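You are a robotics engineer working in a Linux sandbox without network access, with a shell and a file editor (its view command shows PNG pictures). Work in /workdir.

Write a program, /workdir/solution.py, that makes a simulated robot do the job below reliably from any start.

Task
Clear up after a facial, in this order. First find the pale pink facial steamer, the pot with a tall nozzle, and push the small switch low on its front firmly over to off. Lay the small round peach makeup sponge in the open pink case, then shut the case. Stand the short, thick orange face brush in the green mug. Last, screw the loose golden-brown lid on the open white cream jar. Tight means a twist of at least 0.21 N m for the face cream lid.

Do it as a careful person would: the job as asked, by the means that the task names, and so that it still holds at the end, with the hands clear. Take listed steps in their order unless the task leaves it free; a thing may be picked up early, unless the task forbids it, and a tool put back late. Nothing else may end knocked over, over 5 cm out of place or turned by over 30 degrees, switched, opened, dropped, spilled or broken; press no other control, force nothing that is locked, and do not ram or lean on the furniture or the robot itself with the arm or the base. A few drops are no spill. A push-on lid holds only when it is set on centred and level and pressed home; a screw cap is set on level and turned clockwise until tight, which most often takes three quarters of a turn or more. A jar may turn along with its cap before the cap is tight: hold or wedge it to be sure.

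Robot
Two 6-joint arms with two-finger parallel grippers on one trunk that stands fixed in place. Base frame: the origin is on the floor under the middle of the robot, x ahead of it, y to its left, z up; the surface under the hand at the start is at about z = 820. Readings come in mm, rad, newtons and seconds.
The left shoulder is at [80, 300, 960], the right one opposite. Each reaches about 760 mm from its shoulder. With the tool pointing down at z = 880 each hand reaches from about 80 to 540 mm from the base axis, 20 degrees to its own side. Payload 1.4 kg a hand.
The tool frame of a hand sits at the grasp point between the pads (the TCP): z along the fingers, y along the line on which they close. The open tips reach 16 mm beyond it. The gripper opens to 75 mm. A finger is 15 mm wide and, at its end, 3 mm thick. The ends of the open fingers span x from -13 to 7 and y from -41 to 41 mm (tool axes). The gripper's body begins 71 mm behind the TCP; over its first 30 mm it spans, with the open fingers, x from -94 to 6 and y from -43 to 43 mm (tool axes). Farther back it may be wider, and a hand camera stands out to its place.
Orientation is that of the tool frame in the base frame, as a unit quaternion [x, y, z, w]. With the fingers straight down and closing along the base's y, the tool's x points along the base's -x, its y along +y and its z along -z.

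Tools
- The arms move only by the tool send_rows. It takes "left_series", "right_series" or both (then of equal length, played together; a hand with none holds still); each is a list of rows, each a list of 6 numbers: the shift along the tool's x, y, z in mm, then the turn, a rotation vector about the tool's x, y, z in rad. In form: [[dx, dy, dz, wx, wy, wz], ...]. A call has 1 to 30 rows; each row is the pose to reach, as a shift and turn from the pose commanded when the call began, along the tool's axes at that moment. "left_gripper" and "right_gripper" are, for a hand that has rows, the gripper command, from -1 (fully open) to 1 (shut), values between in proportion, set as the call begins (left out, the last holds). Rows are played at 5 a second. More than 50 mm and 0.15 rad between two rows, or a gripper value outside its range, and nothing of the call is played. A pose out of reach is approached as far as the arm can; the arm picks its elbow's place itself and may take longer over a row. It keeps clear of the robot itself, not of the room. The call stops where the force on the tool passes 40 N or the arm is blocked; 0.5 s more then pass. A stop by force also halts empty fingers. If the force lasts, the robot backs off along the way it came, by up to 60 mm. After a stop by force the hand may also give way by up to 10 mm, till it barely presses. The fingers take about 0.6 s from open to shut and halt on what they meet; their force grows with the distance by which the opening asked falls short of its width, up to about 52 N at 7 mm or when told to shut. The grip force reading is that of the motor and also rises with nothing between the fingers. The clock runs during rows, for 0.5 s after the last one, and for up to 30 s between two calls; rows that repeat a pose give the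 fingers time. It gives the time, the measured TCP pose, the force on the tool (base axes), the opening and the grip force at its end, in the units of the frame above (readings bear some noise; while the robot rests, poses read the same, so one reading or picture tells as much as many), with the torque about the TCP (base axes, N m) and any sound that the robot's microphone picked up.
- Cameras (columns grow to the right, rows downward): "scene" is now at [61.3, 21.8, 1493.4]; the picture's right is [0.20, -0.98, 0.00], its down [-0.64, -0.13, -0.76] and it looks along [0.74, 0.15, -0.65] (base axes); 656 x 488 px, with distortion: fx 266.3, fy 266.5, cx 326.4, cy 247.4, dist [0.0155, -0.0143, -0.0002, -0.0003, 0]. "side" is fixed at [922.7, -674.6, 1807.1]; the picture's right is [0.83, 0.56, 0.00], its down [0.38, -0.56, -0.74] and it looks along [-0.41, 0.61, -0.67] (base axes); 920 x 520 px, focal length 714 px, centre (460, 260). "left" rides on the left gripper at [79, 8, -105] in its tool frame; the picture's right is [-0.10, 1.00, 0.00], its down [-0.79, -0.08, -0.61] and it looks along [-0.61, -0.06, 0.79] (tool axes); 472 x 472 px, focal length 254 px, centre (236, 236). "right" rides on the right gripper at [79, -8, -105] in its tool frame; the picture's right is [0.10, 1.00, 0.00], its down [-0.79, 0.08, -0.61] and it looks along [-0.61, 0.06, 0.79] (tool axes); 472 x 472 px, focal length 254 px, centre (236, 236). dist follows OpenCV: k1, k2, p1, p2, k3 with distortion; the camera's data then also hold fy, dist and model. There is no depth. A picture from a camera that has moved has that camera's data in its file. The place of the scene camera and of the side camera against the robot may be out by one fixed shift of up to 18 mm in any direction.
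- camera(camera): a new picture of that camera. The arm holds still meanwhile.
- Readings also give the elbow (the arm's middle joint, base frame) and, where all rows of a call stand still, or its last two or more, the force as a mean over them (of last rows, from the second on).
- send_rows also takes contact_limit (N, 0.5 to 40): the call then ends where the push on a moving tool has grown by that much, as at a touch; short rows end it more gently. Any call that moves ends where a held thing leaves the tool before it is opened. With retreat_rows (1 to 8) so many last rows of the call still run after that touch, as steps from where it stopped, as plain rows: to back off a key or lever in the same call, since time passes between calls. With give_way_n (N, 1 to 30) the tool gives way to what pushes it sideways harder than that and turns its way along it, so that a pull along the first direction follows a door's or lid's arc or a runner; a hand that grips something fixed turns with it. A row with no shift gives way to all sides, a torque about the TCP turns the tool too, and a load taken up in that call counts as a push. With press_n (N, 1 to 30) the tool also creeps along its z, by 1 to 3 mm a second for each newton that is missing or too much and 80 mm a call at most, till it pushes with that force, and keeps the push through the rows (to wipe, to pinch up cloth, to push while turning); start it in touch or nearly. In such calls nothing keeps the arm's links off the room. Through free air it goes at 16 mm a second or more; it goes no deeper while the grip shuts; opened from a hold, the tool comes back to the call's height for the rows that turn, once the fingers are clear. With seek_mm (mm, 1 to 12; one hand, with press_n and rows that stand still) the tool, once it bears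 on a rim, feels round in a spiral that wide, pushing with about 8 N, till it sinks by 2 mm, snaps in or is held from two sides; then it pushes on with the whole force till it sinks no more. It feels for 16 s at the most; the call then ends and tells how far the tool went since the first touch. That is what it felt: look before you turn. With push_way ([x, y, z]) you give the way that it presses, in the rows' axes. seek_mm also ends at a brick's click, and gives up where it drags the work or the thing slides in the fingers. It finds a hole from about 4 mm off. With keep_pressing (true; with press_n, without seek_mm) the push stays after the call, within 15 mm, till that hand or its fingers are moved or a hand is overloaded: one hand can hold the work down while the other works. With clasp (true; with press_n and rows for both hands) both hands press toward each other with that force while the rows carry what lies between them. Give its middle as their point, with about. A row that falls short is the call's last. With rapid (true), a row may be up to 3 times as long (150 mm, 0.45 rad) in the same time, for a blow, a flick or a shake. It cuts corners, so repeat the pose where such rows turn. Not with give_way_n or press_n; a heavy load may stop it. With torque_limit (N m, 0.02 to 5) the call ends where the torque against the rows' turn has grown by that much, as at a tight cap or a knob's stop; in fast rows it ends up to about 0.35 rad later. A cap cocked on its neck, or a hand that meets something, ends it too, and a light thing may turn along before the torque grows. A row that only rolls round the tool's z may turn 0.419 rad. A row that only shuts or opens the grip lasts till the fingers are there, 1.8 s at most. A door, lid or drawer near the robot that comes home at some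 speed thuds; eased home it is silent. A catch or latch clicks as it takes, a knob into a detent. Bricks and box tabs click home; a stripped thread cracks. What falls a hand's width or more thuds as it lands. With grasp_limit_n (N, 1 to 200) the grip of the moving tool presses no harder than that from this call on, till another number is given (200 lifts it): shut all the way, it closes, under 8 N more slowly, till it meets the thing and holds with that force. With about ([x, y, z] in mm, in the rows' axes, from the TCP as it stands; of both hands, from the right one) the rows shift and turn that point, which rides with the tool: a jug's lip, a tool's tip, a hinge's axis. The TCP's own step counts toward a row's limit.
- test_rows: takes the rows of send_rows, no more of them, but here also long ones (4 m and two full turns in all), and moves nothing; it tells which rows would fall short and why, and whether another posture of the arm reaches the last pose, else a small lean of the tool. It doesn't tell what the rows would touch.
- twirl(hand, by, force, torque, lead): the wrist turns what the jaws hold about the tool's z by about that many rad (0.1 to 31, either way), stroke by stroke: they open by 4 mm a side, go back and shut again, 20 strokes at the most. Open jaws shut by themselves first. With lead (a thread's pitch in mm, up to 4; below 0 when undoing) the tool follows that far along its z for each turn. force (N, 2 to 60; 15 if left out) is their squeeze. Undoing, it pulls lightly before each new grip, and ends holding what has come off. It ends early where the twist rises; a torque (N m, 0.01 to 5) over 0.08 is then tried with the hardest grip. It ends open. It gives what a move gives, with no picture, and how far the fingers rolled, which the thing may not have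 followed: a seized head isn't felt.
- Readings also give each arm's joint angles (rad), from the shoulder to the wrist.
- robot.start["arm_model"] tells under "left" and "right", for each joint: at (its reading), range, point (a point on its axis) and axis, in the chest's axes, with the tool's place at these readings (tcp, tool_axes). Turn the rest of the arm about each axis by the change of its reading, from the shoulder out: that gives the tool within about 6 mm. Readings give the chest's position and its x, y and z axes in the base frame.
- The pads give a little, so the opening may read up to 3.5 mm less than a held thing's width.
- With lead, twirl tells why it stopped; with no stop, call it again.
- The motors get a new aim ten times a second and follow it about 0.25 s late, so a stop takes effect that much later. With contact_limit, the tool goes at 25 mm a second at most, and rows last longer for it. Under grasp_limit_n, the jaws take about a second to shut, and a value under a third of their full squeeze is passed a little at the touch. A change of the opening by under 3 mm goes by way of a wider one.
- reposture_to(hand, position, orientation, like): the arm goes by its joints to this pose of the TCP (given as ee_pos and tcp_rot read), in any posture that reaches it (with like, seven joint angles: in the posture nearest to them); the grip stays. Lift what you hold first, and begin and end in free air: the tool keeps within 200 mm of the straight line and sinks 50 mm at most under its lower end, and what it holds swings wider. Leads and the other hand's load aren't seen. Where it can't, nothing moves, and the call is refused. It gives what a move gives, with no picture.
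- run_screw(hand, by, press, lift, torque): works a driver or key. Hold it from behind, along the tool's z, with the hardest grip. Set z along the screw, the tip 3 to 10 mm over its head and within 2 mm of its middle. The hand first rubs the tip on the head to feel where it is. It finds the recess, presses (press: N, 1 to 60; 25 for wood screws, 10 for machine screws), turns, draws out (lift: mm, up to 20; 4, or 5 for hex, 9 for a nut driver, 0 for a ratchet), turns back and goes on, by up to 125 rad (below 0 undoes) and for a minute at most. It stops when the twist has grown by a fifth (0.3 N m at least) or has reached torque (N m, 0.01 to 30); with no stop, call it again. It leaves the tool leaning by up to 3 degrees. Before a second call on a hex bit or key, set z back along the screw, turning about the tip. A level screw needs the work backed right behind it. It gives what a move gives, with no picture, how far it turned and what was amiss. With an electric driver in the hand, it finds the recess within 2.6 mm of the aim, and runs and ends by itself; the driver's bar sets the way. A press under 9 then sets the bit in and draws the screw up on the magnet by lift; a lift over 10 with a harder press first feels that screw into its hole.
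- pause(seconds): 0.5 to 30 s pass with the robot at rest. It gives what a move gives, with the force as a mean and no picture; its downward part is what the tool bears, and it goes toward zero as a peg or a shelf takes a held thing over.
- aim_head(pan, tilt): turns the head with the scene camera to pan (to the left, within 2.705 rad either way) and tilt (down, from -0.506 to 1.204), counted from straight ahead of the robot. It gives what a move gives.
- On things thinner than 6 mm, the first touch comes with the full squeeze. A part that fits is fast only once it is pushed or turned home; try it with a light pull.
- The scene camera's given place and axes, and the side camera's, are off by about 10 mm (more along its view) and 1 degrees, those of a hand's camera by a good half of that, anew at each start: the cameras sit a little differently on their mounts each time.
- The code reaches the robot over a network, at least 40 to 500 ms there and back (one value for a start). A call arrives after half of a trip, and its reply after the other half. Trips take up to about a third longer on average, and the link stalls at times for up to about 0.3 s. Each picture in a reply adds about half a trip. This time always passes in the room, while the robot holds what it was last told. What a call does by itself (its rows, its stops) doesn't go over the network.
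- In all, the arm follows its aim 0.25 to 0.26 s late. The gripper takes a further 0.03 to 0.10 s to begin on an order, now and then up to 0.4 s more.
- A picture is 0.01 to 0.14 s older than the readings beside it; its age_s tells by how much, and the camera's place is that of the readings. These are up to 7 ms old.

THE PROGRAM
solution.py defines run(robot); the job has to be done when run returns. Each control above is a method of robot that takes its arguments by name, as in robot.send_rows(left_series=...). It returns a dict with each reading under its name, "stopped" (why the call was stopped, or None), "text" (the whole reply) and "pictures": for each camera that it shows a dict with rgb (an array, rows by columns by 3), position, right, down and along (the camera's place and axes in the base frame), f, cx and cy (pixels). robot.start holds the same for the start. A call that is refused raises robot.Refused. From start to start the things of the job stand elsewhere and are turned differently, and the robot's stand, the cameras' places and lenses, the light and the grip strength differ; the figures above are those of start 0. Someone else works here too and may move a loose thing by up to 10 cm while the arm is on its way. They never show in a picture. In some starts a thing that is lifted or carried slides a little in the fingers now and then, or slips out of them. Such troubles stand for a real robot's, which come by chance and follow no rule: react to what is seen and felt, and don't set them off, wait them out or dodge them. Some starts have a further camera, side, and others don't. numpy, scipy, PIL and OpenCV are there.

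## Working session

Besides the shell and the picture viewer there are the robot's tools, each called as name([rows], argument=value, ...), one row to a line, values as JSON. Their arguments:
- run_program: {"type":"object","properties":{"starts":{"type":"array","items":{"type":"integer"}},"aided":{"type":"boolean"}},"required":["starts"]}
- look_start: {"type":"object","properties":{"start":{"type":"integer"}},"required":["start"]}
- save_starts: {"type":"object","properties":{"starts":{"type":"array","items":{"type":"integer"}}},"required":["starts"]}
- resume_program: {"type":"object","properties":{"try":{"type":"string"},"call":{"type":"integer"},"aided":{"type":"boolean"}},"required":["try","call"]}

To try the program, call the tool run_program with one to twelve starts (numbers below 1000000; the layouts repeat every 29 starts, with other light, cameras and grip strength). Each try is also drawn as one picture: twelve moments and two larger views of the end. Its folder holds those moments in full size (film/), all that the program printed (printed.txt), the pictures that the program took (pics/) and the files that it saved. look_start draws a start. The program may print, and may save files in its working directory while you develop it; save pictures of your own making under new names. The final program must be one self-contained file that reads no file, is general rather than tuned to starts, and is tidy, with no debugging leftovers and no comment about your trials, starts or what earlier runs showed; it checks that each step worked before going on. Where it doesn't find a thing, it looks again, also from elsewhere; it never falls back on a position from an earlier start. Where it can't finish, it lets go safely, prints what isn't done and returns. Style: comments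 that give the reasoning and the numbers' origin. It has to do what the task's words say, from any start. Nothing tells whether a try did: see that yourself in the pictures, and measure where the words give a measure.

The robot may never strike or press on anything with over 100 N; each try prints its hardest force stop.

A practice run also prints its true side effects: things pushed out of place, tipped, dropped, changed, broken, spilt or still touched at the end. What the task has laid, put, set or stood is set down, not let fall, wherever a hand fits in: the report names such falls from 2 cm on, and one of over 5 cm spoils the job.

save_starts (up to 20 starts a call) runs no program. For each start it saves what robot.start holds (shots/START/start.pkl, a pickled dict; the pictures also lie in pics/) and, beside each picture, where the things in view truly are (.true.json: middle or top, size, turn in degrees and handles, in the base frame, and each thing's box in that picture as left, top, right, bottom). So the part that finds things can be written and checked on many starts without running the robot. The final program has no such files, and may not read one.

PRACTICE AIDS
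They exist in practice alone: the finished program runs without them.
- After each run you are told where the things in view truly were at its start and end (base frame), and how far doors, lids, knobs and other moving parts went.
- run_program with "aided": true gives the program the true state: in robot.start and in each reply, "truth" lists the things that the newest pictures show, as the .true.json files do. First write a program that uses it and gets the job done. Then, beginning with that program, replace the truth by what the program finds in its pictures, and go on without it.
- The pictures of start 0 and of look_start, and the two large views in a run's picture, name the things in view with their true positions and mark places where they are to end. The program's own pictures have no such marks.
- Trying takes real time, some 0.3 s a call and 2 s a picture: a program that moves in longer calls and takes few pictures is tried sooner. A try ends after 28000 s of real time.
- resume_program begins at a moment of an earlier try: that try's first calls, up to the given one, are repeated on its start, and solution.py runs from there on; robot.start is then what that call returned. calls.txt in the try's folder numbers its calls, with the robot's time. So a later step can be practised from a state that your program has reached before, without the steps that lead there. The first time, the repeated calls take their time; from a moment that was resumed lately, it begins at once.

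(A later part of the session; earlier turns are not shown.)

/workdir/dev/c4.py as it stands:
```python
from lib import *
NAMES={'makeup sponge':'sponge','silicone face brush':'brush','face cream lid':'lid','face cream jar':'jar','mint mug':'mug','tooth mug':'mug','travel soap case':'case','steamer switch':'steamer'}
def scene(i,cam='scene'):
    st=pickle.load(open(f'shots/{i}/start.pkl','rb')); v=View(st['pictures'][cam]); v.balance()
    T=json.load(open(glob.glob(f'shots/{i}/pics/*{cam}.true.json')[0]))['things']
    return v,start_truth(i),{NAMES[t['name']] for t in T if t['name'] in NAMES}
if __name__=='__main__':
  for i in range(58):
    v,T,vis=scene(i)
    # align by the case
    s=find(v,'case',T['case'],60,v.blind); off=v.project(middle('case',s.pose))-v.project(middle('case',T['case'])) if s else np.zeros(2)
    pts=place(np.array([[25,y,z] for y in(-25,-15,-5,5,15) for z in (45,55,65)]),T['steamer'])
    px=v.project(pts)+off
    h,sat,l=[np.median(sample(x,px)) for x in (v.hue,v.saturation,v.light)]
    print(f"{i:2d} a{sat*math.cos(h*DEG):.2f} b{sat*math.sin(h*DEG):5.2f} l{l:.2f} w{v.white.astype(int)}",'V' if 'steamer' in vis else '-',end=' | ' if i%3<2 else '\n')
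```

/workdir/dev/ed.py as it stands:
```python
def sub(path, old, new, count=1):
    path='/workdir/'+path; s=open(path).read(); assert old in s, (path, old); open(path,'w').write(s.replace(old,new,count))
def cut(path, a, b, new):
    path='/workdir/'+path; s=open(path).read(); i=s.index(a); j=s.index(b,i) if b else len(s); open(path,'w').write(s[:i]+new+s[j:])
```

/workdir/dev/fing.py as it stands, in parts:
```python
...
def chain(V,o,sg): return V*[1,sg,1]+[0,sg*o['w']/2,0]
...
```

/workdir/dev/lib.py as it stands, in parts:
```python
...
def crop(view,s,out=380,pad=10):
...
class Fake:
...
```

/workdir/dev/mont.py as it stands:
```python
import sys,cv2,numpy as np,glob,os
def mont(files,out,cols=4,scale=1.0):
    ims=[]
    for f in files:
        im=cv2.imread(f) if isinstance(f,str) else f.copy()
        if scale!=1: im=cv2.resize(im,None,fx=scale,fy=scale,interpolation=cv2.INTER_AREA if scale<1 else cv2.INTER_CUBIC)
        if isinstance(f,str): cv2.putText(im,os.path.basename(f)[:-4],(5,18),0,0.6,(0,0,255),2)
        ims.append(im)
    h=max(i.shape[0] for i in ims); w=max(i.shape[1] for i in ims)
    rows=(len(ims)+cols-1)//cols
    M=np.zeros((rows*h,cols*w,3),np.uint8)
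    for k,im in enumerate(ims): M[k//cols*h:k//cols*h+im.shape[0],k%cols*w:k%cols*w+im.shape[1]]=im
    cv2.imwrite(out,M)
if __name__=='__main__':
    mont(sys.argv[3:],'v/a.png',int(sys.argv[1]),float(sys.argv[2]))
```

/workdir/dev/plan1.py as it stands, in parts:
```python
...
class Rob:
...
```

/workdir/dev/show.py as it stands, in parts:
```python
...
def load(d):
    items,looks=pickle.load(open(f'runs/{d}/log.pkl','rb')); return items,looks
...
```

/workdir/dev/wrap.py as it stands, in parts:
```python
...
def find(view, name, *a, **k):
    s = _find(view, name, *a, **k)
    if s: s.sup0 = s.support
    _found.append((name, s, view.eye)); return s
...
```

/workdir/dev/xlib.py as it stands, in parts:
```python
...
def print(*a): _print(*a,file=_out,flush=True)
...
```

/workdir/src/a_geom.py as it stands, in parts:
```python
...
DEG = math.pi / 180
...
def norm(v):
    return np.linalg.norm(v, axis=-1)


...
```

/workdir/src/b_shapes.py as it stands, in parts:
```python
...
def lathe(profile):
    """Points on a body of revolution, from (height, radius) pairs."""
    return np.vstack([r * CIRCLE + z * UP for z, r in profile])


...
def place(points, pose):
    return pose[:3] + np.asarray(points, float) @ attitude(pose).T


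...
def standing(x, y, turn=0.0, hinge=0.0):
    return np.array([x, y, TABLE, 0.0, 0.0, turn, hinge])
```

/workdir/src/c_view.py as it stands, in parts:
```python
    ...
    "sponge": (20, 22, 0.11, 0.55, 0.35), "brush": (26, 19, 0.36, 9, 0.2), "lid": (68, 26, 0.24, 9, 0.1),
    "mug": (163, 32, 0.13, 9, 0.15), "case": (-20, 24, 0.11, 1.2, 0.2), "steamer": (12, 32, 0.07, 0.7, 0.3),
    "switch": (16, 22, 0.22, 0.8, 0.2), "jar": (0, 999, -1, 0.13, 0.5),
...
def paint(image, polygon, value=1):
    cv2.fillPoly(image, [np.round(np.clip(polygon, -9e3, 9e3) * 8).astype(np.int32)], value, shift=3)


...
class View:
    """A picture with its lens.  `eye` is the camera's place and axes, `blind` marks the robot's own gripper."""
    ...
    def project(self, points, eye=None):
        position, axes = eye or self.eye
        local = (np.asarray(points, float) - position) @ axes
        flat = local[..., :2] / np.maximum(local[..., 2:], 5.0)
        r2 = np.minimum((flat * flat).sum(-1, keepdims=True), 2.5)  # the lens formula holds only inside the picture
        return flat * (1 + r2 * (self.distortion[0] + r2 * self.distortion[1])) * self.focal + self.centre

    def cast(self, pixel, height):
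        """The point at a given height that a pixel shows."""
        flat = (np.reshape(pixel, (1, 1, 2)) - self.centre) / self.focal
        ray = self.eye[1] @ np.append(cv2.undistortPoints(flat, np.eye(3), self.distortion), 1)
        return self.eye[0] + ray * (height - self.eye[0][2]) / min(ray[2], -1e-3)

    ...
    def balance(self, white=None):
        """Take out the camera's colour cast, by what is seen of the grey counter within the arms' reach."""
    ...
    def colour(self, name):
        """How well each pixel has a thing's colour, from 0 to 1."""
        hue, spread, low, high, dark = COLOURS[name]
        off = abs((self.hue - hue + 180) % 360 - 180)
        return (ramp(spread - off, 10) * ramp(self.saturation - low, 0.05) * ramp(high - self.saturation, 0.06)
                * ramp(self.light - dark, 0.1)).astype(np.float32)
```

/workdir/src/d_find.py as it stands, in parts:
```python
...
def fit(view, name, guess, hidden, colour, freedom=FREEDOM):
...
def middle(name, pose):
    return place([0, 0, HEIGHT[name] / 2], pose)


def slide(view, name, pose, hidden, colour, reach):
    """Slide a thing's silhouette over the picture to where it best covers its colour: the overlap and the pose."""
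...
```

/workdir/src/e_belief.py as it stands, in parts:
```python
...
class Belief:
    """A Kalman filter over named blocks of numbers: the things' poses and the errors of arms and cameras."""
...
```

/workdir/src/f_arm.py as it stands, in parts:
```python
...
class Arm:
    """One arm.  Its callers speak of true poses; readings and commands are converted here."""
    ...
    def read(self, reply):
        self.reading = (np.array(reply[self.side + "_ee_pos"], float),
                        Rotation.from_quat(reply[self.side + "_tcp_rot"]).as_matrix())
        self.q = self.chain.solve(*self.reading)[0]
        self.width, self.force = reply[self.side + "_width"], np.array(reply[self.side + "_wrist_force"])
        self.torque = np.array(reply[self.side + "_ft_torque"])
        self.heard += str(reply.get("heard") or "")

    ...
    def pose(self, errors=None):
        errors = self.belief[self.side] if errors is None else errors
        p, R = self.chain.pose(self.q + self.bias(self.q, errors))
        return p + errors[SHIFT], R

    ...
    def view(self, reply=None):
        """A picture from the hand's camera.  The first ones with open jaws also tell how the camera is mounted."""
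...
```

```bash
cd /workdir && cat > dev/c5.py <<'E'
from lib import *
ims=[]
for i,cam in ((29,'scene'),(44,'scene'),(23,'scene'),(45,'left'),(4,'left'),(19,'left')):
    st=pickle.load(open(f'shots/{i}/start.pkl','rb')); im=st['pictures'][cam]['rgb'][...,::-1].copy()
    if cam=='scene': im=im[90:330,200:440]
    ims.append(cv2.resize(im,(480,480),interpolation=cv2.INTER_CUBIC))
mont(ims,'v/a.png',3)
W=[]
for i in range(60):
    st=pickle.load(open(f'shots/{i}/start.pkl','rb'))
    for cam in ('left','right'):
        v=View(st['pictures'][cam]); v.balance(); W.append((v.white.max(),i,cam[0],v.white.astype(int).tolist()))
W.sort(); print(W[:5],W[-10:])
E
python3 dev/c5.py
```

```text
[(np.float32(93.71338), 59, 'l', [91, 93, 83]), (np.float32(126.375), 57, 'l', [126, 121, 108]), (np.float32(131.3164), 36, 'l', [129, 131, 119]), (np.float32(139.12305), 7, 'l', [139, 125, 113]), (np.float32(149.25), 15, 'l', [149, 138, 119])] [(np.float32(227.42969), 45, 'r', [227, 203, 179]), (np.float32(228.13672), 45, 'l', [228, 213, 190]), (np.float32(236.44629), 5, 'r', [236, 231, 220]), (np.float32(243.82666), 42, 'r', [243, 227, 205]), (np.float32(244.34375), 1, 'r', [244, 234, 209]), (np.float32(245.99219), 55, 'r', [245, 244, 234]), (np.float32(247.14355), 13, 'r', [247, 239, 214]), (np.float32(249.5586), 19, 'r', [249, 219, 196]), (np.float32(252.23438), 30, 'r', [252, 227, 198]), (np.float32(252.96094), 56, 'r', [252, 233, 197])]
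```

View /workdir/v/a.png

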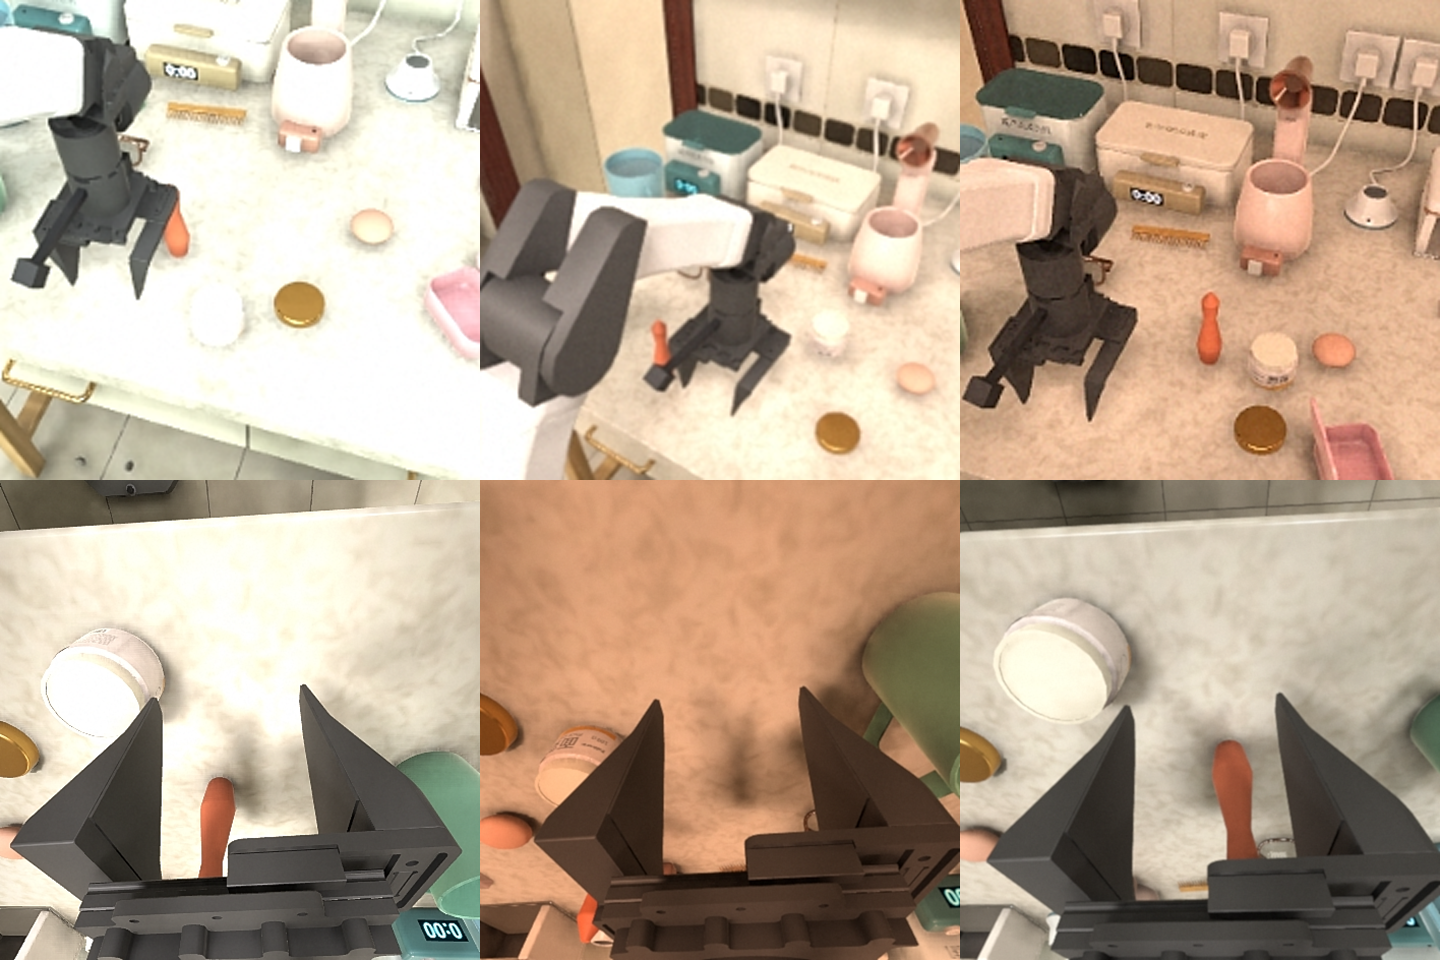

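```bash
cd /workdir && python3 - <<'E'
import sys; sys.path.insert(0,'dev')
from ed import *
sub('src/c_view.py','"steamer": (12, 32, 0.07, 0.7, 0.3)','"steamer": (-5, 50, 0.05, 0.7, 0.3)')
E
cat > dev/c6.py <<'E'
from c4 import *
names=sys.argv[1].split(','); R=range(*map(int,sys.argv[2:4])) if sys.argv[2:] else range(58)
res={n:[] for n in names}
for i in R:
    v,T,vis=scene(i)
    for n in names:
        t=time.time(); s=find(v,n,standing(520,180,0,100*DEG*(n=='case')),520,v.blind,turned=True); t=time.time()-t
        e=norm(middle(n,s.pose)[:2]-middle(n,T[n])[:2]) if s else -1
        res[n].append((i,n in vis,e,s and s.overlap,s and s.support,t))
for n in names:
    r=res[n]; ok=[x for x in r if 0<=x[2]<60]
    print(n,'ok',len(ok),'t',round(np.mean([x[5] for x in r]),2),'overlap',np.percentile([x[3] for x in ok],[0,10,50]),'support',np.percentile([x[4] for x in ok],[0,10,50]),'err',np.percentile([x[2] for x in ok],[50,90,100]).round())
    print('   miss',[x[0] for x in r if x[2]<0 and x[1]],'hidden',len([x for x in r if x[2]<0 and not x[1]]))
    print('   false',[(x[0],'V' if x[1] else 'h',int(x[2]),round(x[3],2),round(float(x[4]),2)) for x in r if x[2]>=60])
E
(python3 dev/c6.py steamer,sponge,case,brush,mug,lid > v/o1.txt &  python3 dev/c6.py jar > v/o2.txt; wait); cat v/o1.txt v/o2.txt
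```

```text
steamer ok 45 t 0.04 overlap [0.8  0.87 0.92] support [0.41 0.49 0.72] err [16. 41. 59.]
   miss [19, 22, 29, 31, 32, 40, 42, 44, 46, 53] hidden 0
   false [(5, 'V', 316, 0.82, 0.48), (11, 'V', 61, 0.85, 0.52), (43, 'V', 60, 0.87, 0.69)]
sponge ok 57 t 0.02 overlap [0.81 0.92 0.95] support [0.64 1.   1.  ] err [15. 24. 38.]
   miss [] hidden 0
   false [(29, 'V', 393, 0.76, 0.6)]
case ok 57 t 0.28 overlap [0.89 0.97 0.98] support [0.57 0.88 0.96] err [12. 23. 30.]
   miss [29] hidden 0
   false []
brush ok 30 t 0.01 overlap [0.64 0.78 0.84] support [0.62 0.69 1.  ] err [17. 26. 40.]
   miss [6, 7, 9, 11, 14, 15, 16, 17, 19, 20, 22, 24, 26, 28, 35, 36, 38, 40, 43, 44, 45, 46, 48, 49, 51, 53, 55, 57] hidden 0
   false []
mug ok 30 t 0.01 overlap [0.68 0.78 0.88] support [0.41 0.52 0.59] err [19. 30. 41.]
   miss [0, 1, 3, 6, 9, 10, 11, 15, 21, 22, 24, 26, 27, 28, 30, 31, 32, 35, 38, 39, 44, 50, 51, 55, 56, 57] hidden 2
   false []
lid ok 58 t 0.02 overlap [0.9  0.92 0.94] support [1. 1. 1.] err [13. 20. 32.]
   miss [] hidden 0
   false []
jar ok 45 t 1.4 overlap [0.66 0.73 0.81] support [0.66 0.73 0.81] err [14. 22. 30.]
   miss [8, 18, 29, 53] hidden 0
   false [(5, 'V', 489, np.float64(0.62), 0.62), (13, 'V', 412, np.float64(0.57), 0.57), (24, 'V', 481, np.float64(0.64), 0.64), (25, 'V', 354, np.float64(0.62), 0.62), (34, 'V', 459, np.float64(0.75), 0.75), (42, 'V', 459, np.float64(0.62), 0.62), (44, 'V', 303, np.float64(0.57), 0.57), (47, 'V', 400, np.float64(0.65), 0.65), (54, 'V', 308, np.float64(0.66), 0.66)]
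```

```bash
cd /workdir && cat > dev/c7.py <<'E'
from c4 import *
n=sys.argv[1]; ims=[]
for i in map(int,sys.argv[2:]):
    v,T,vis=scene(i)
    s=find(v,'lid',T['lid'],60,v.blind); pose=T[n].copy(); pose[:3]+=s.pose[:3]-T['lid'][:3]
    f=find(v,n,standing(520,180,0,100*DEG*(n=='case')),520,v.blind,turned=True)
    k=f if f and norm(f.pose[:2]-pose[:2])<90 else Fake(n,pose)
    ims.append(crop(v,k,250,32 if n=='steamer' else 8)); v.rgb=np.dstack([v.colour(n)*255]*3); ims.append(crop(v,Fake(n,pose),250,32 if n=='steamer' else 8))
    cv2.putText(ims[-2],str(i),(5,18),0,.6,(0,0,255),2)
mont(ims,'v/a.png',6)
E
python3 dev/c7.py steamer 19 22 31 32 40 42 46 53 11 43 5 44
```

```text
(no output)
```

View /workdir/v/a.png

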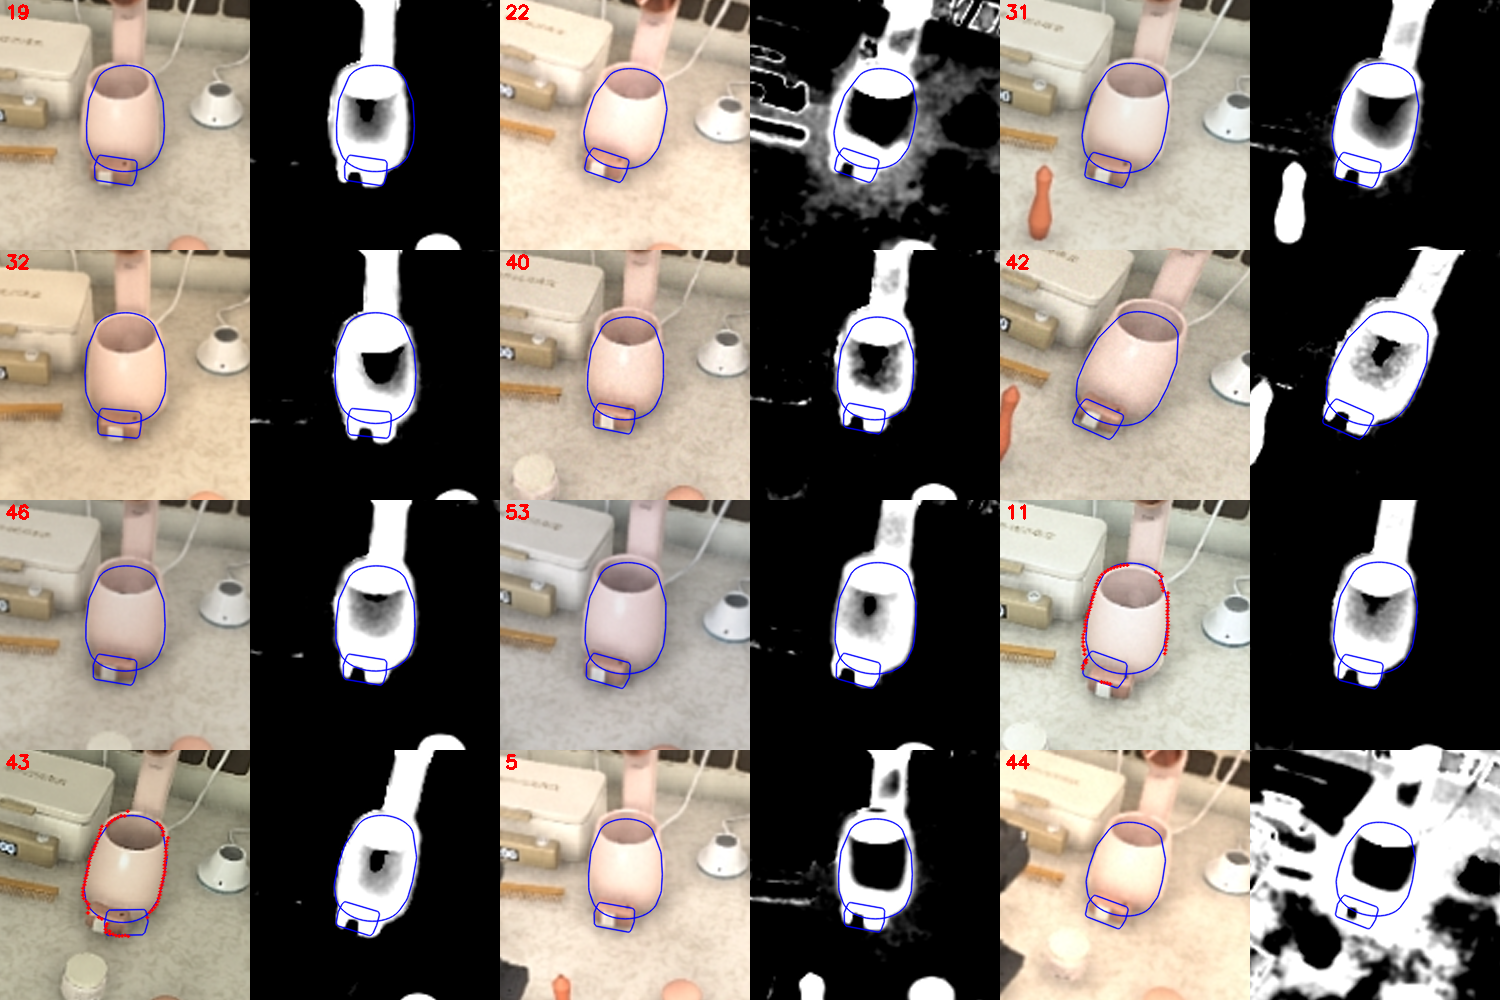

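```bash
cd /workdir && cat > dev/c8.py <<'E'
from c4 import *
POT=lathe([(2, 53), (20, 57.5), (45, 57), (80, 54), (113, 44)]) + [82.5, -5.3, 0]
import builtins
def pink(view,pose):
    m=np.zeros_like(view.blind); paint(m,cv2.convexHull(view.project(place(POT,pose)).astype(np.float32))[:,0])
    return (view.colour('steamer')*m).sum()/max(m.sum(),1)
rows=[]
for i in range(58):
    v,T,vis=scene(i); col=v.colour('switch'); near=standing(520,180,0,9*DEG)
    _, _, stats, centres = cv2.connectedComponentsWithStats((col > 0.5).astype(np.uint8))
    out=[]
    for area,px in zip(stats[1:,4],centres[1:]):
        pose=near.copy(); c=place([17,-5,15],near); pose[:3]+=v.cast(px,c[2])-c
        if area>=25 and norm(pose[:2]-near[:2])<520:
            o,p=slide(v,'switch',pose,v.blind,col,12)
            if o>0.4:
                s=fit(v,'switch',p,v.blind,col)
                if s: out.append((norm(s.pose[:2]-T['switch'][:2]),s.overlap,s.support,pink(v,s.pose),area))
    good=[o for o in out if o[0]<45]; bad=[o for o in out if o[0]>=45 and o[3]>.25]
    print(i,[np.round(o,2).tolist() for o in good],'BAD' if bad else '',[np.round(o,2).tolist() for o in bad] or '')
E
python3 dev/c8.py
```

```text
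0 [[12.45, 0.56, 0.8, 0.96, 60.0]]  
1 []  
2 [[20.03, 0.69, 0.85, 0.88, 103.0]]  
3 [[12.89, 0.67, 0.85, 0.89, 150.0]]  
4 [[9.5, 0.72, 0.86, 0.97, 167.0]]  
5 [[26.13, 0.65, 0.74, 0.62, 98.0]]  
6 [[37.52, 0.77, 0.85, 0.99, 146.0]]  
7 [[12.78, 0.69, 0.8, 0.98, 134.0]]  
8 [[21.35, 0.47, 0.63, 0.93, 40.0]]  
9 [[12.67, 0.62, 0.79, 0.83, 102.0]]  
10 [[17.11, 0.61, 0.84, 0.94, 76.0]]  
11 [[27.1, 0.59, 0.81, 0.84, 85.0], [26.94, 0.59, 0.81, 0.84, 33.0]]  
12 [[20.11, 0.68, 0.84, 0.97, 96.0]]  
13 [[10.37, 0.71, 0.87, 0.98, 179.0]]  
14 [[5.75, 0.66, 0.85, 0.98, 107.0]]  
15 [[22.82, 0.62, 0.75, 0.96, 100.0]]  
16 [[10.61, 0.68, 0.83, 0.97, 99.0]]  
17 [[15.04, 0.6, 0.74, 0.93, 91.0]]  
18 [[29.77, 0.63, 0.73, 0.96, 88.0]]  
19 [[17.63, 0.59, 0.8, 0.83, 105.0]]  
20 [[15.75, 0.67, 0.81, 0.97, 100.0]]  
21 [[17.56, 0.69, 0.83, 0.98, 143.0]]  
22 [[19.93, 0.78, 0.83, 0.59, 130.0]]  
23 [[30.5, 0.72, 0.82, 0.79, 78.0], [30.37, 0.72, 0.83, 0.79, 32.0]]  
24 [[19.04, 0.66, 0.79, 0.99, 100.0]]  
25 [[34.86, 0.63, 0.83, 0.99, 83.0]]  
26 [[6.93, 0.57, 0.77, 0.89, 67.0]]  
27 [[21.59, 0.68, 0.8, 0.97, 101.0]]  
28 [[15.31, 0.68, 0.84, 0.98, 124.0]]  
29 [[25.01, 0.64, 0.78, 0.27, 82.0], [25.27, 0.64, 0.79, 0.27, 26.0]]  
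30 [[24.44, 0.58, 0.68, 0.94, 68.0]]  
31 [[13.83, 0.7, 0.85, 0.75, 150.0]]  
32 [[20.42, 0.62, 0.82, 0.8, 93.0], [20.57, 0.61, 0.82, 0.8, 28.0]]  
33 [[19.6, 0.71, 0.85, 0.96, 121.0]] BAD [[139.05, 0.61, 0.33, 0.25, 260.0]]
34 [[5.45, 0.71, 0.78, 0.98, 127.0]]  
35 [[14.86, 0.59, 0.78, 0.97, 83.0]]  
36 [[12.17, 0.57, 0.77, 0.96, 79.0]]  
37 [[27.88, 0.57, 0.72, 0.95, 76.0]]  
38 [[17.66, 0.77, 0.87, 0.98, 178.0]]  
39 [[3.35, 0.68, 0.84, 0.98, 103.0]]  
40 [[20.56, 0.59, 0.75, 0.76, 62.0]]  
41 [[19.37, 0.6, 0.79, 0.91, 54.0]]  
42 [[44.1, 0.69, 0.82, 0.87, 112.0], [44.05, 0.69, 0.82, 0.87, 42.0]]  
43 [[24.38, 0.65, 0.83, 0.88, 72.0], [24.35, 0.67, 0.83, 0.88, 33.0]]  
44 [[22.93, 0.87, 0.78, 0.6, 161.0]] BAD [[375.2, 0.53, 0.29, 0.85, 194.0]]
45 [[14.94, 0.66, 0.8, 0.93, 88.0]]  
46 [[40.36, 0.69, 0.81, 0.85, 129.0]]  
47 [[6.46, 0.67, 0.86, 0.93, 99.0], [6.04, 0.67, 0.86, 0.93, 44.0]]  
48 [[22.5, 0.55, 0.77, 0.85, 80.0]]  
49 [[16.46, 0.61, 0.85, 0.9, 83.0], [16.46, 0.61, 0.85, 0.9, 30.0]]  
50 [[5.35, 0.6, 0.78, 0.97, 85.0]]  
51 [[16.5, 0.57, 0.71, 0.95, 69.0]]  
52 [[8.2, 0.75, 0.88, 0.97, 195.0]]  
53 [[20.12, 0.51, 0.6, 0.87, 75.0]]  
54 [[6.74, 0.48, 0.64, 0.8, 42.0]]  
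55 [[3.0, 0.63, 0.83, 0.83, 113.0]]  
56 [[11.82, 0.51, 0.65, 0.95, 66.0]]  
57 [[14.42, 0.69, 0.88, 0.88, 126.0]]  
```

```bash
cd /workdir && cat > dev/c7.py <<'E'
from c4 import *
n=sys.argv[1]; ims=[]
for i in map(int,sys.argv[2:]):
    v,T,vis=scene(i)
    s=find(v,'lid',T['lid'],60,v.blind); pose=T[n].copy(); pose[:3]+=s.pose[:3]-T['lid'][:3]
    f=find(v,n,standing(520,180,0,100*DEG*(n=='case')),520,v.blind,turned=True)
    g=find(v,n,pose,20,v.blind)
    print(i,f and (f.pose[:2].round(),round(f.support,2)),g and round(g.support,2),T[n][:2])
    ims.append(crop(v,g or Fake(n,pose),190,8)); cv2.putText(ims[-1],str(i),(5,18),0,.6,(0,0,255),2)
    ims.append(crop(v,f or Fake(n,pose),190,8))
mont(ims,'v/a.png',8)
E
python3 dev/c7.py jar 8 18 29 53 5 13 24 25 34 42 44 47 54 0 1 2
```

```text
8 None None [440. 338.]
18 None None [489. 348.]
29 None 0.58 [417. 175.]
53 None None [412. 364.]
5 (array([901., 323.]), np.float64(0.62)) None [413. 370.]
13 (array([869., 274.]), np.float64(0.57)) None [457. 295.]
24 (array([894., 373.]), np.float64(0.64)) None [412. 364.]
25 (array([910., 330.]), np.float64(0.62)) None [556. 322.]
34 (array([869., 319.]), np.float64(0.75)) None [413. 370.]
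42 (array([915., 255.]), np.float64(0.62)) None [457. 295.]
44 (array([901., 320.]), np.float64(0.57)) 0.66 [613. 222.]
47 (array([881., 265.]), np.float64(0.65)) None [489. 348.]
54 (array([864., 322.]), np.float64(0.66)) None [556. 322.]
0 (array([420., 188.]), np.float64(0.87)) 0.86 [417. 175.]
1 (array([486., 124.]), np.float64(0.76)) 0.77 [473. 139.]
2 (array([458., 249.]), np.float64(0.82)) 0.8 [449. 242.]
```

View /workdir/v/a.png

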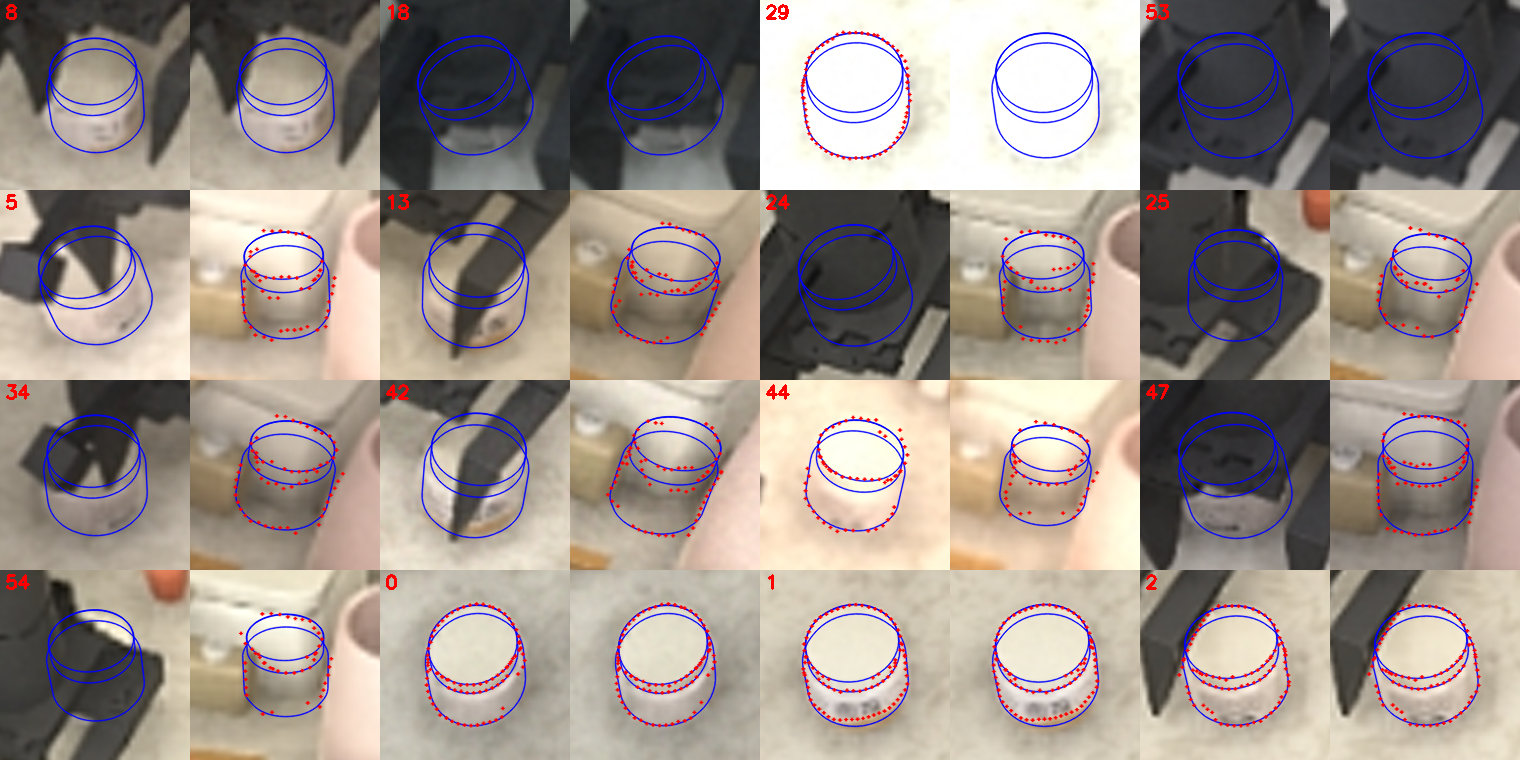

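```bash
cd /workdir && sed -n 31,60p runs/018_start1/out.txt | cut -c1-150; tail -12 runs/018_start1/out.txt | cut -c1-200; cat > dev/c9.py <<'E'
from lib import *
from plan1 import Rob
items,looks=pickle.load(open('runs/018_start1/log.pkl','rb'))
a=Arm(Rob(items[0][2]),'left',Belief())
for n in range(29,47):
    nm,k,r=items[n]
    if 'left_ee_pos' in r:
        a.read(r); print(n,nm,len(k.get('left_series',[])),r['left_ee_pos'],np.degrees(a.q).round(),np.degrees(r['left_joint angles']).round(),r['stopped'])
print(np.degrees(a.chain.limits))
E
python3 dev/c9.py
```

```text
#42 travel left [ 453.2  214.5 1007.9] q [-12.  69.  60. -10.   0.   0.] lean 20
#45 look left () steamer:-
#45 travel left [ 414.2  401.2 1007.9] q [ 16.  77.  70. -13.   0.   0.] lean 20
#48 look left () brush:0.93/0.99/0.1 case:0.82/0.90/0.1 jar:0.85/0.85/0.1 lid:0.96/1.00/0.2 sponge:0.91/1.00/0.1 steamer:-
#48 travel left [541.5 217.  993.2] q [-10.  59.  50. -21.   0.   0.] lean 30
#50 look left () case:0.99/0.95/0.3 sponge:0.96/1.00/0.3 steamer:-
#50 travel left [417.4  56.3 993.2] q [-34.  73.  70. -27.   0.   0.] lean 30
#52 look left () steamer:-
#52 travel left [ 334.4  219.3 1007.9] q [-16.  96.  90. -14.   0.   0.] lean 20
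#55 look left () steamer:-
#55 travel left [521.6 382.4 993.2] q [ 10.  64.  58. -24.   0.   0.] lean 30
[SHIFT], R[picked])), **options) |     ~~~~~~~~~^^^^^^^^^^^^^^^^^^^^^^^^^^^^^^^^^^^^^^^^^^^^^^^^^^^^^^^^^^^^^^^^^^^^^^^^^^^^ |   File "solution.py", l
cpu 7.184914875
#45 look left () steamer:-
#45 travel left [ 414.2  401.2 1007.9] q [ 16.  77.  70. -13.   0.   0.] lean 20
#48 look left () brush:0.93/0.99/0.1 case:0.82/0.90/0.1 jar:0.85/0.85/0.1 lid:0.96/1.00/0.2 sponge:0.91/1.00/0.1 steamer:-
#48 travel left [541.5 217.  993.2] q [-10.  59.  50. -21.   0.   0.] lean 30
#50 look left () case:0.99/0.95/0.3 sponge:0.96/1.00/0.3 steamer:-
#50 travel left [417.4  56.3 993.2] q [-34.  73.  70. -27.   0.   0.] lean 30
#52 look left () steamer:-
#52 travel left [ 334.4  219.3 1007.9] q [-16.  96.  90. -14.   0.   0.] lean 20
#55 look left () steamer:-
#55 travel left [521.6 382.4 993.2] q [ 10.  64.  58. -24.   0.   0.] lean 30
[SHIFT], R[picked])), **options) |     ~~~~~~~~~^^^^^^^^^^^^^^^^^^^^^^^^^^^^^^^^^^^^^^^^^^^^^^^^^^^^^^^^^^^^^^^^^^^^^^^^^^^^ |   File "solution.py", line 1775, in _play2 |     _play(self, poses, width
cpu 7.184914875
30 send_rows 4 [405.1, -99.9, 970.0] [-50.  59.  61. -42.   1.  -2.] [50. 30.  0. 75. 34. 91. -1.] None
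31 send_rows 4 [395.1, -86.8, 1004.4] [-49.  63.  59. -36.   0.  -2.] [49. 27.  0. 73. 40. 91. -2.] None
32 send_rows 13 [360.2, -69.3, 1049.3] [-52.  44.   9.  12.   9.  26.] [52. 46.  0. 23. 88. 99. 26.] None
33 send_rows 0 [360.2, -69.2, 1049.3] [-52.  43.   8.  12.   9.  26.] [52. 46.  0. 23. 88. 99. 26.] None
34 aim_head 0 [360.2, -69.1, 1049.3] [-52.  43.   8.  12.   9.  26.] [52. 46.  0. 23. 88. 99. 26.] None
35 send_rows 20 [388.3, -105.5, 1066.0] [-52.  41.   3.   3.   5.  11.] [52. 49.  0. 16. 79. 95. 11.] None
36 send_rows 24 [387.2, -107.2, 1068.0] [-52.  40.   0.   4.   6.  11.] [52. 49.  0. 16. 79. 96. 11.] None
37 send_rows 18 [304.9, 331.9, 950.1] [ 13. 101. 107. -22.  -3.  20.] [-13. -11.   0. 121.  54.  87.  20.] None
39 aim_head 0 [304.9, 331.9, 950.1] [ 13. 101. 107. -22.  -3.  20.] [-13. -11.   0. 121.  54.  87.  20.] None
41 aim_head 0 [304.8, 331.9, 950.0] [ 13. 101. 107. -22.  -3.  20.] [-13. -11.   0. 121.  54.  87.  20.] None
43 send_rows 18 [287.9, -40.4, 991.3] [-57.  68.  61. -13.   3.   4.] [57. 22.  0. 75. 63. 93.  4.] None
44 send_rows 22 [11.0, -202.6, 958.2] [-98.  49.  42. -18.   7.  -4.] [98. 41.  0. 55. 59. 96. -4.] None
46 send_rows 24 [11.8, -203.1, 958.0] [-98.  49.  42. -18.   7.  -4.] [98. 41.  0. 55. 59. 97. -4.] None
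[[-173.01  147.99]
 [ -27.98  178.02]
 [ -11.76  161.24]
 [-164.23   11.77]
 [ -88.     88.  ]
 [-117.99  118.01]]
```

```bash
cd /workdir && python3 - <<'E'
import pickle
items,looks=pickle.load(open('runs/018_start1/log.pkl','rb'))
for n in (31,32,35,36,37,44):
    r=items[n][2]; print(n,[k for k in r if k not in items[31][2]], r['text'][:330].replace('\n',' | '))
print(list(items[31][2]))
E
```

```text
31 [] clock: 56.4 | left_ee_pos: [395.1, -86.8, 1004.4] | left_tcp_rot: [0.403, 0.848, -0.137, 0.317] | left_wrist_force: [-0.1, 0.8, -2.1] | left_mean force: [0.07, 0.19, -2.3] | left_ft_torque: [-0.04, -0.01, 0.06] | left_width: 75.0 | left_finger_force: 0.0 | left_joint angles: [0.862, 0.463, 0.0, 1.269, 0.705, 1.58, -0.028] | left_elbow: [150.0, 19
32 ['left hand out of reach, approached as far as the arm can'] clock: 58.4 | left_ee_pos: [360.2, -69.3, 1049.3] | left_tcp_rot: [0.199, 0.956, -0.066, 0.203] | left_wrist_force: [5.9, -4.8, 2.7] | left_ft_torque: [0.06, 0.06, -0.04] | left_width: 75.0 | left_finger_force: 0.0 | left_joint angles: [0.901, 0.808, 0.0, 0.394, 1.538, 1.726, 0.459] | left_elbow: [190.9, 135.1, 1142.1] | left hand out of reach, a
35 ['left hand out of reach, approached as far as the arm can'] clock: 63.0 | left_ee_pos: [388.3, -105.5, 1066.0] | left_tcp_rot: [0.321, 0.897, -0.118, 0.281] | left_wrist_force: [-1.5, 2.8, -1.3] | left_ft_torque: [-0.03, -0.07, 0.02] | left_width: 75.0 | left_finger_force: 0.1 | left_joint angles: [0.904, 0.862, 0.0, 0.286, 1.382, 1.665, 0.188] | left_elbow: [196.0, 127.0, 1132.0] | left hand out of reach
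36 ['left hand out of reach, approached as far as the arm can'] clock: 63.7 | left_ee_pos: [387.2, -107.2, 1068.0] | left_tcp_rot: [0.322, 0.895, -0.119, 0.284] | left_wrist_force: [-0.8, 1.5, 0.9] | left_ft_torque: [-0.06, -0.02, 0.03] | left_width: 75.0 | left_finger_force: 0.0 | left_joint angles: [0.909, 0.86, 0.0, 0.281, 1.381, 1.667, 0.188] | left_elbow: [194.9, 125.8, 1132.0] | left hand out of reach, 
37 [] clock: 67.9 | left_ee_pos: [304.9, 331.9, 950.1] | left_tcp_rot: [-0.28, 0.95, -0.034, 0.135] | left_wrist_force: [2.6, 0.1, 1.5] | left_mean force: [2.9, -0.02, 1.26] | left_ft_torque: [0.06, 0.02, 0.0] | left_width: 75.0 | left_finger_force: 0.0 | left_joint angles: [-0.225, -0.19, 0.0, 2.11, 0.946, 1.52, 0.354] | left_elbow: [30.9, 293.0, 1218
44 ['left hand out of reach, approached as far as the arm can'] clock: 78.3 | left_ee_pos: [11.0, -202.6, 958.2] | left_tcp_rot: [0.747, 0.626, -0.122, 0.189] | left_wrist_force: [-0.7, -5.1, 1.9] | left_ft_torque: [0.09, 0.07, 0.0] | left_width: 75.0 | left_finger_force: 0.1 | left_joint angles: [1.71, 0.714, 0.0, 0.965, 1.025, 1.684, -0.063] | left_elbow: [33.0, 108.9, 1159.9] | left hand out of reach, appr
['stopped', 'text', 'clock', 'left_ee_pos', 'left_tcp_rot', 'left_wrist_force', 'left_mean force', 'left_ft_torque', 'left_width', 'left_finger_force', 'left_joint angles', 'left_elbow', 'right_ee_pos', 'right_tcp_rot', 'right_wrist_force', 'right_mean force', 'right_ft_torque', 'right_width', 'right_finger_force', 'right_joint angles', 'right_elbow', "left joints allow a turn about the tool's z of", 'chest position', 'chest axes', 'head pan, tilt', 'truth', 'pictures']
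```

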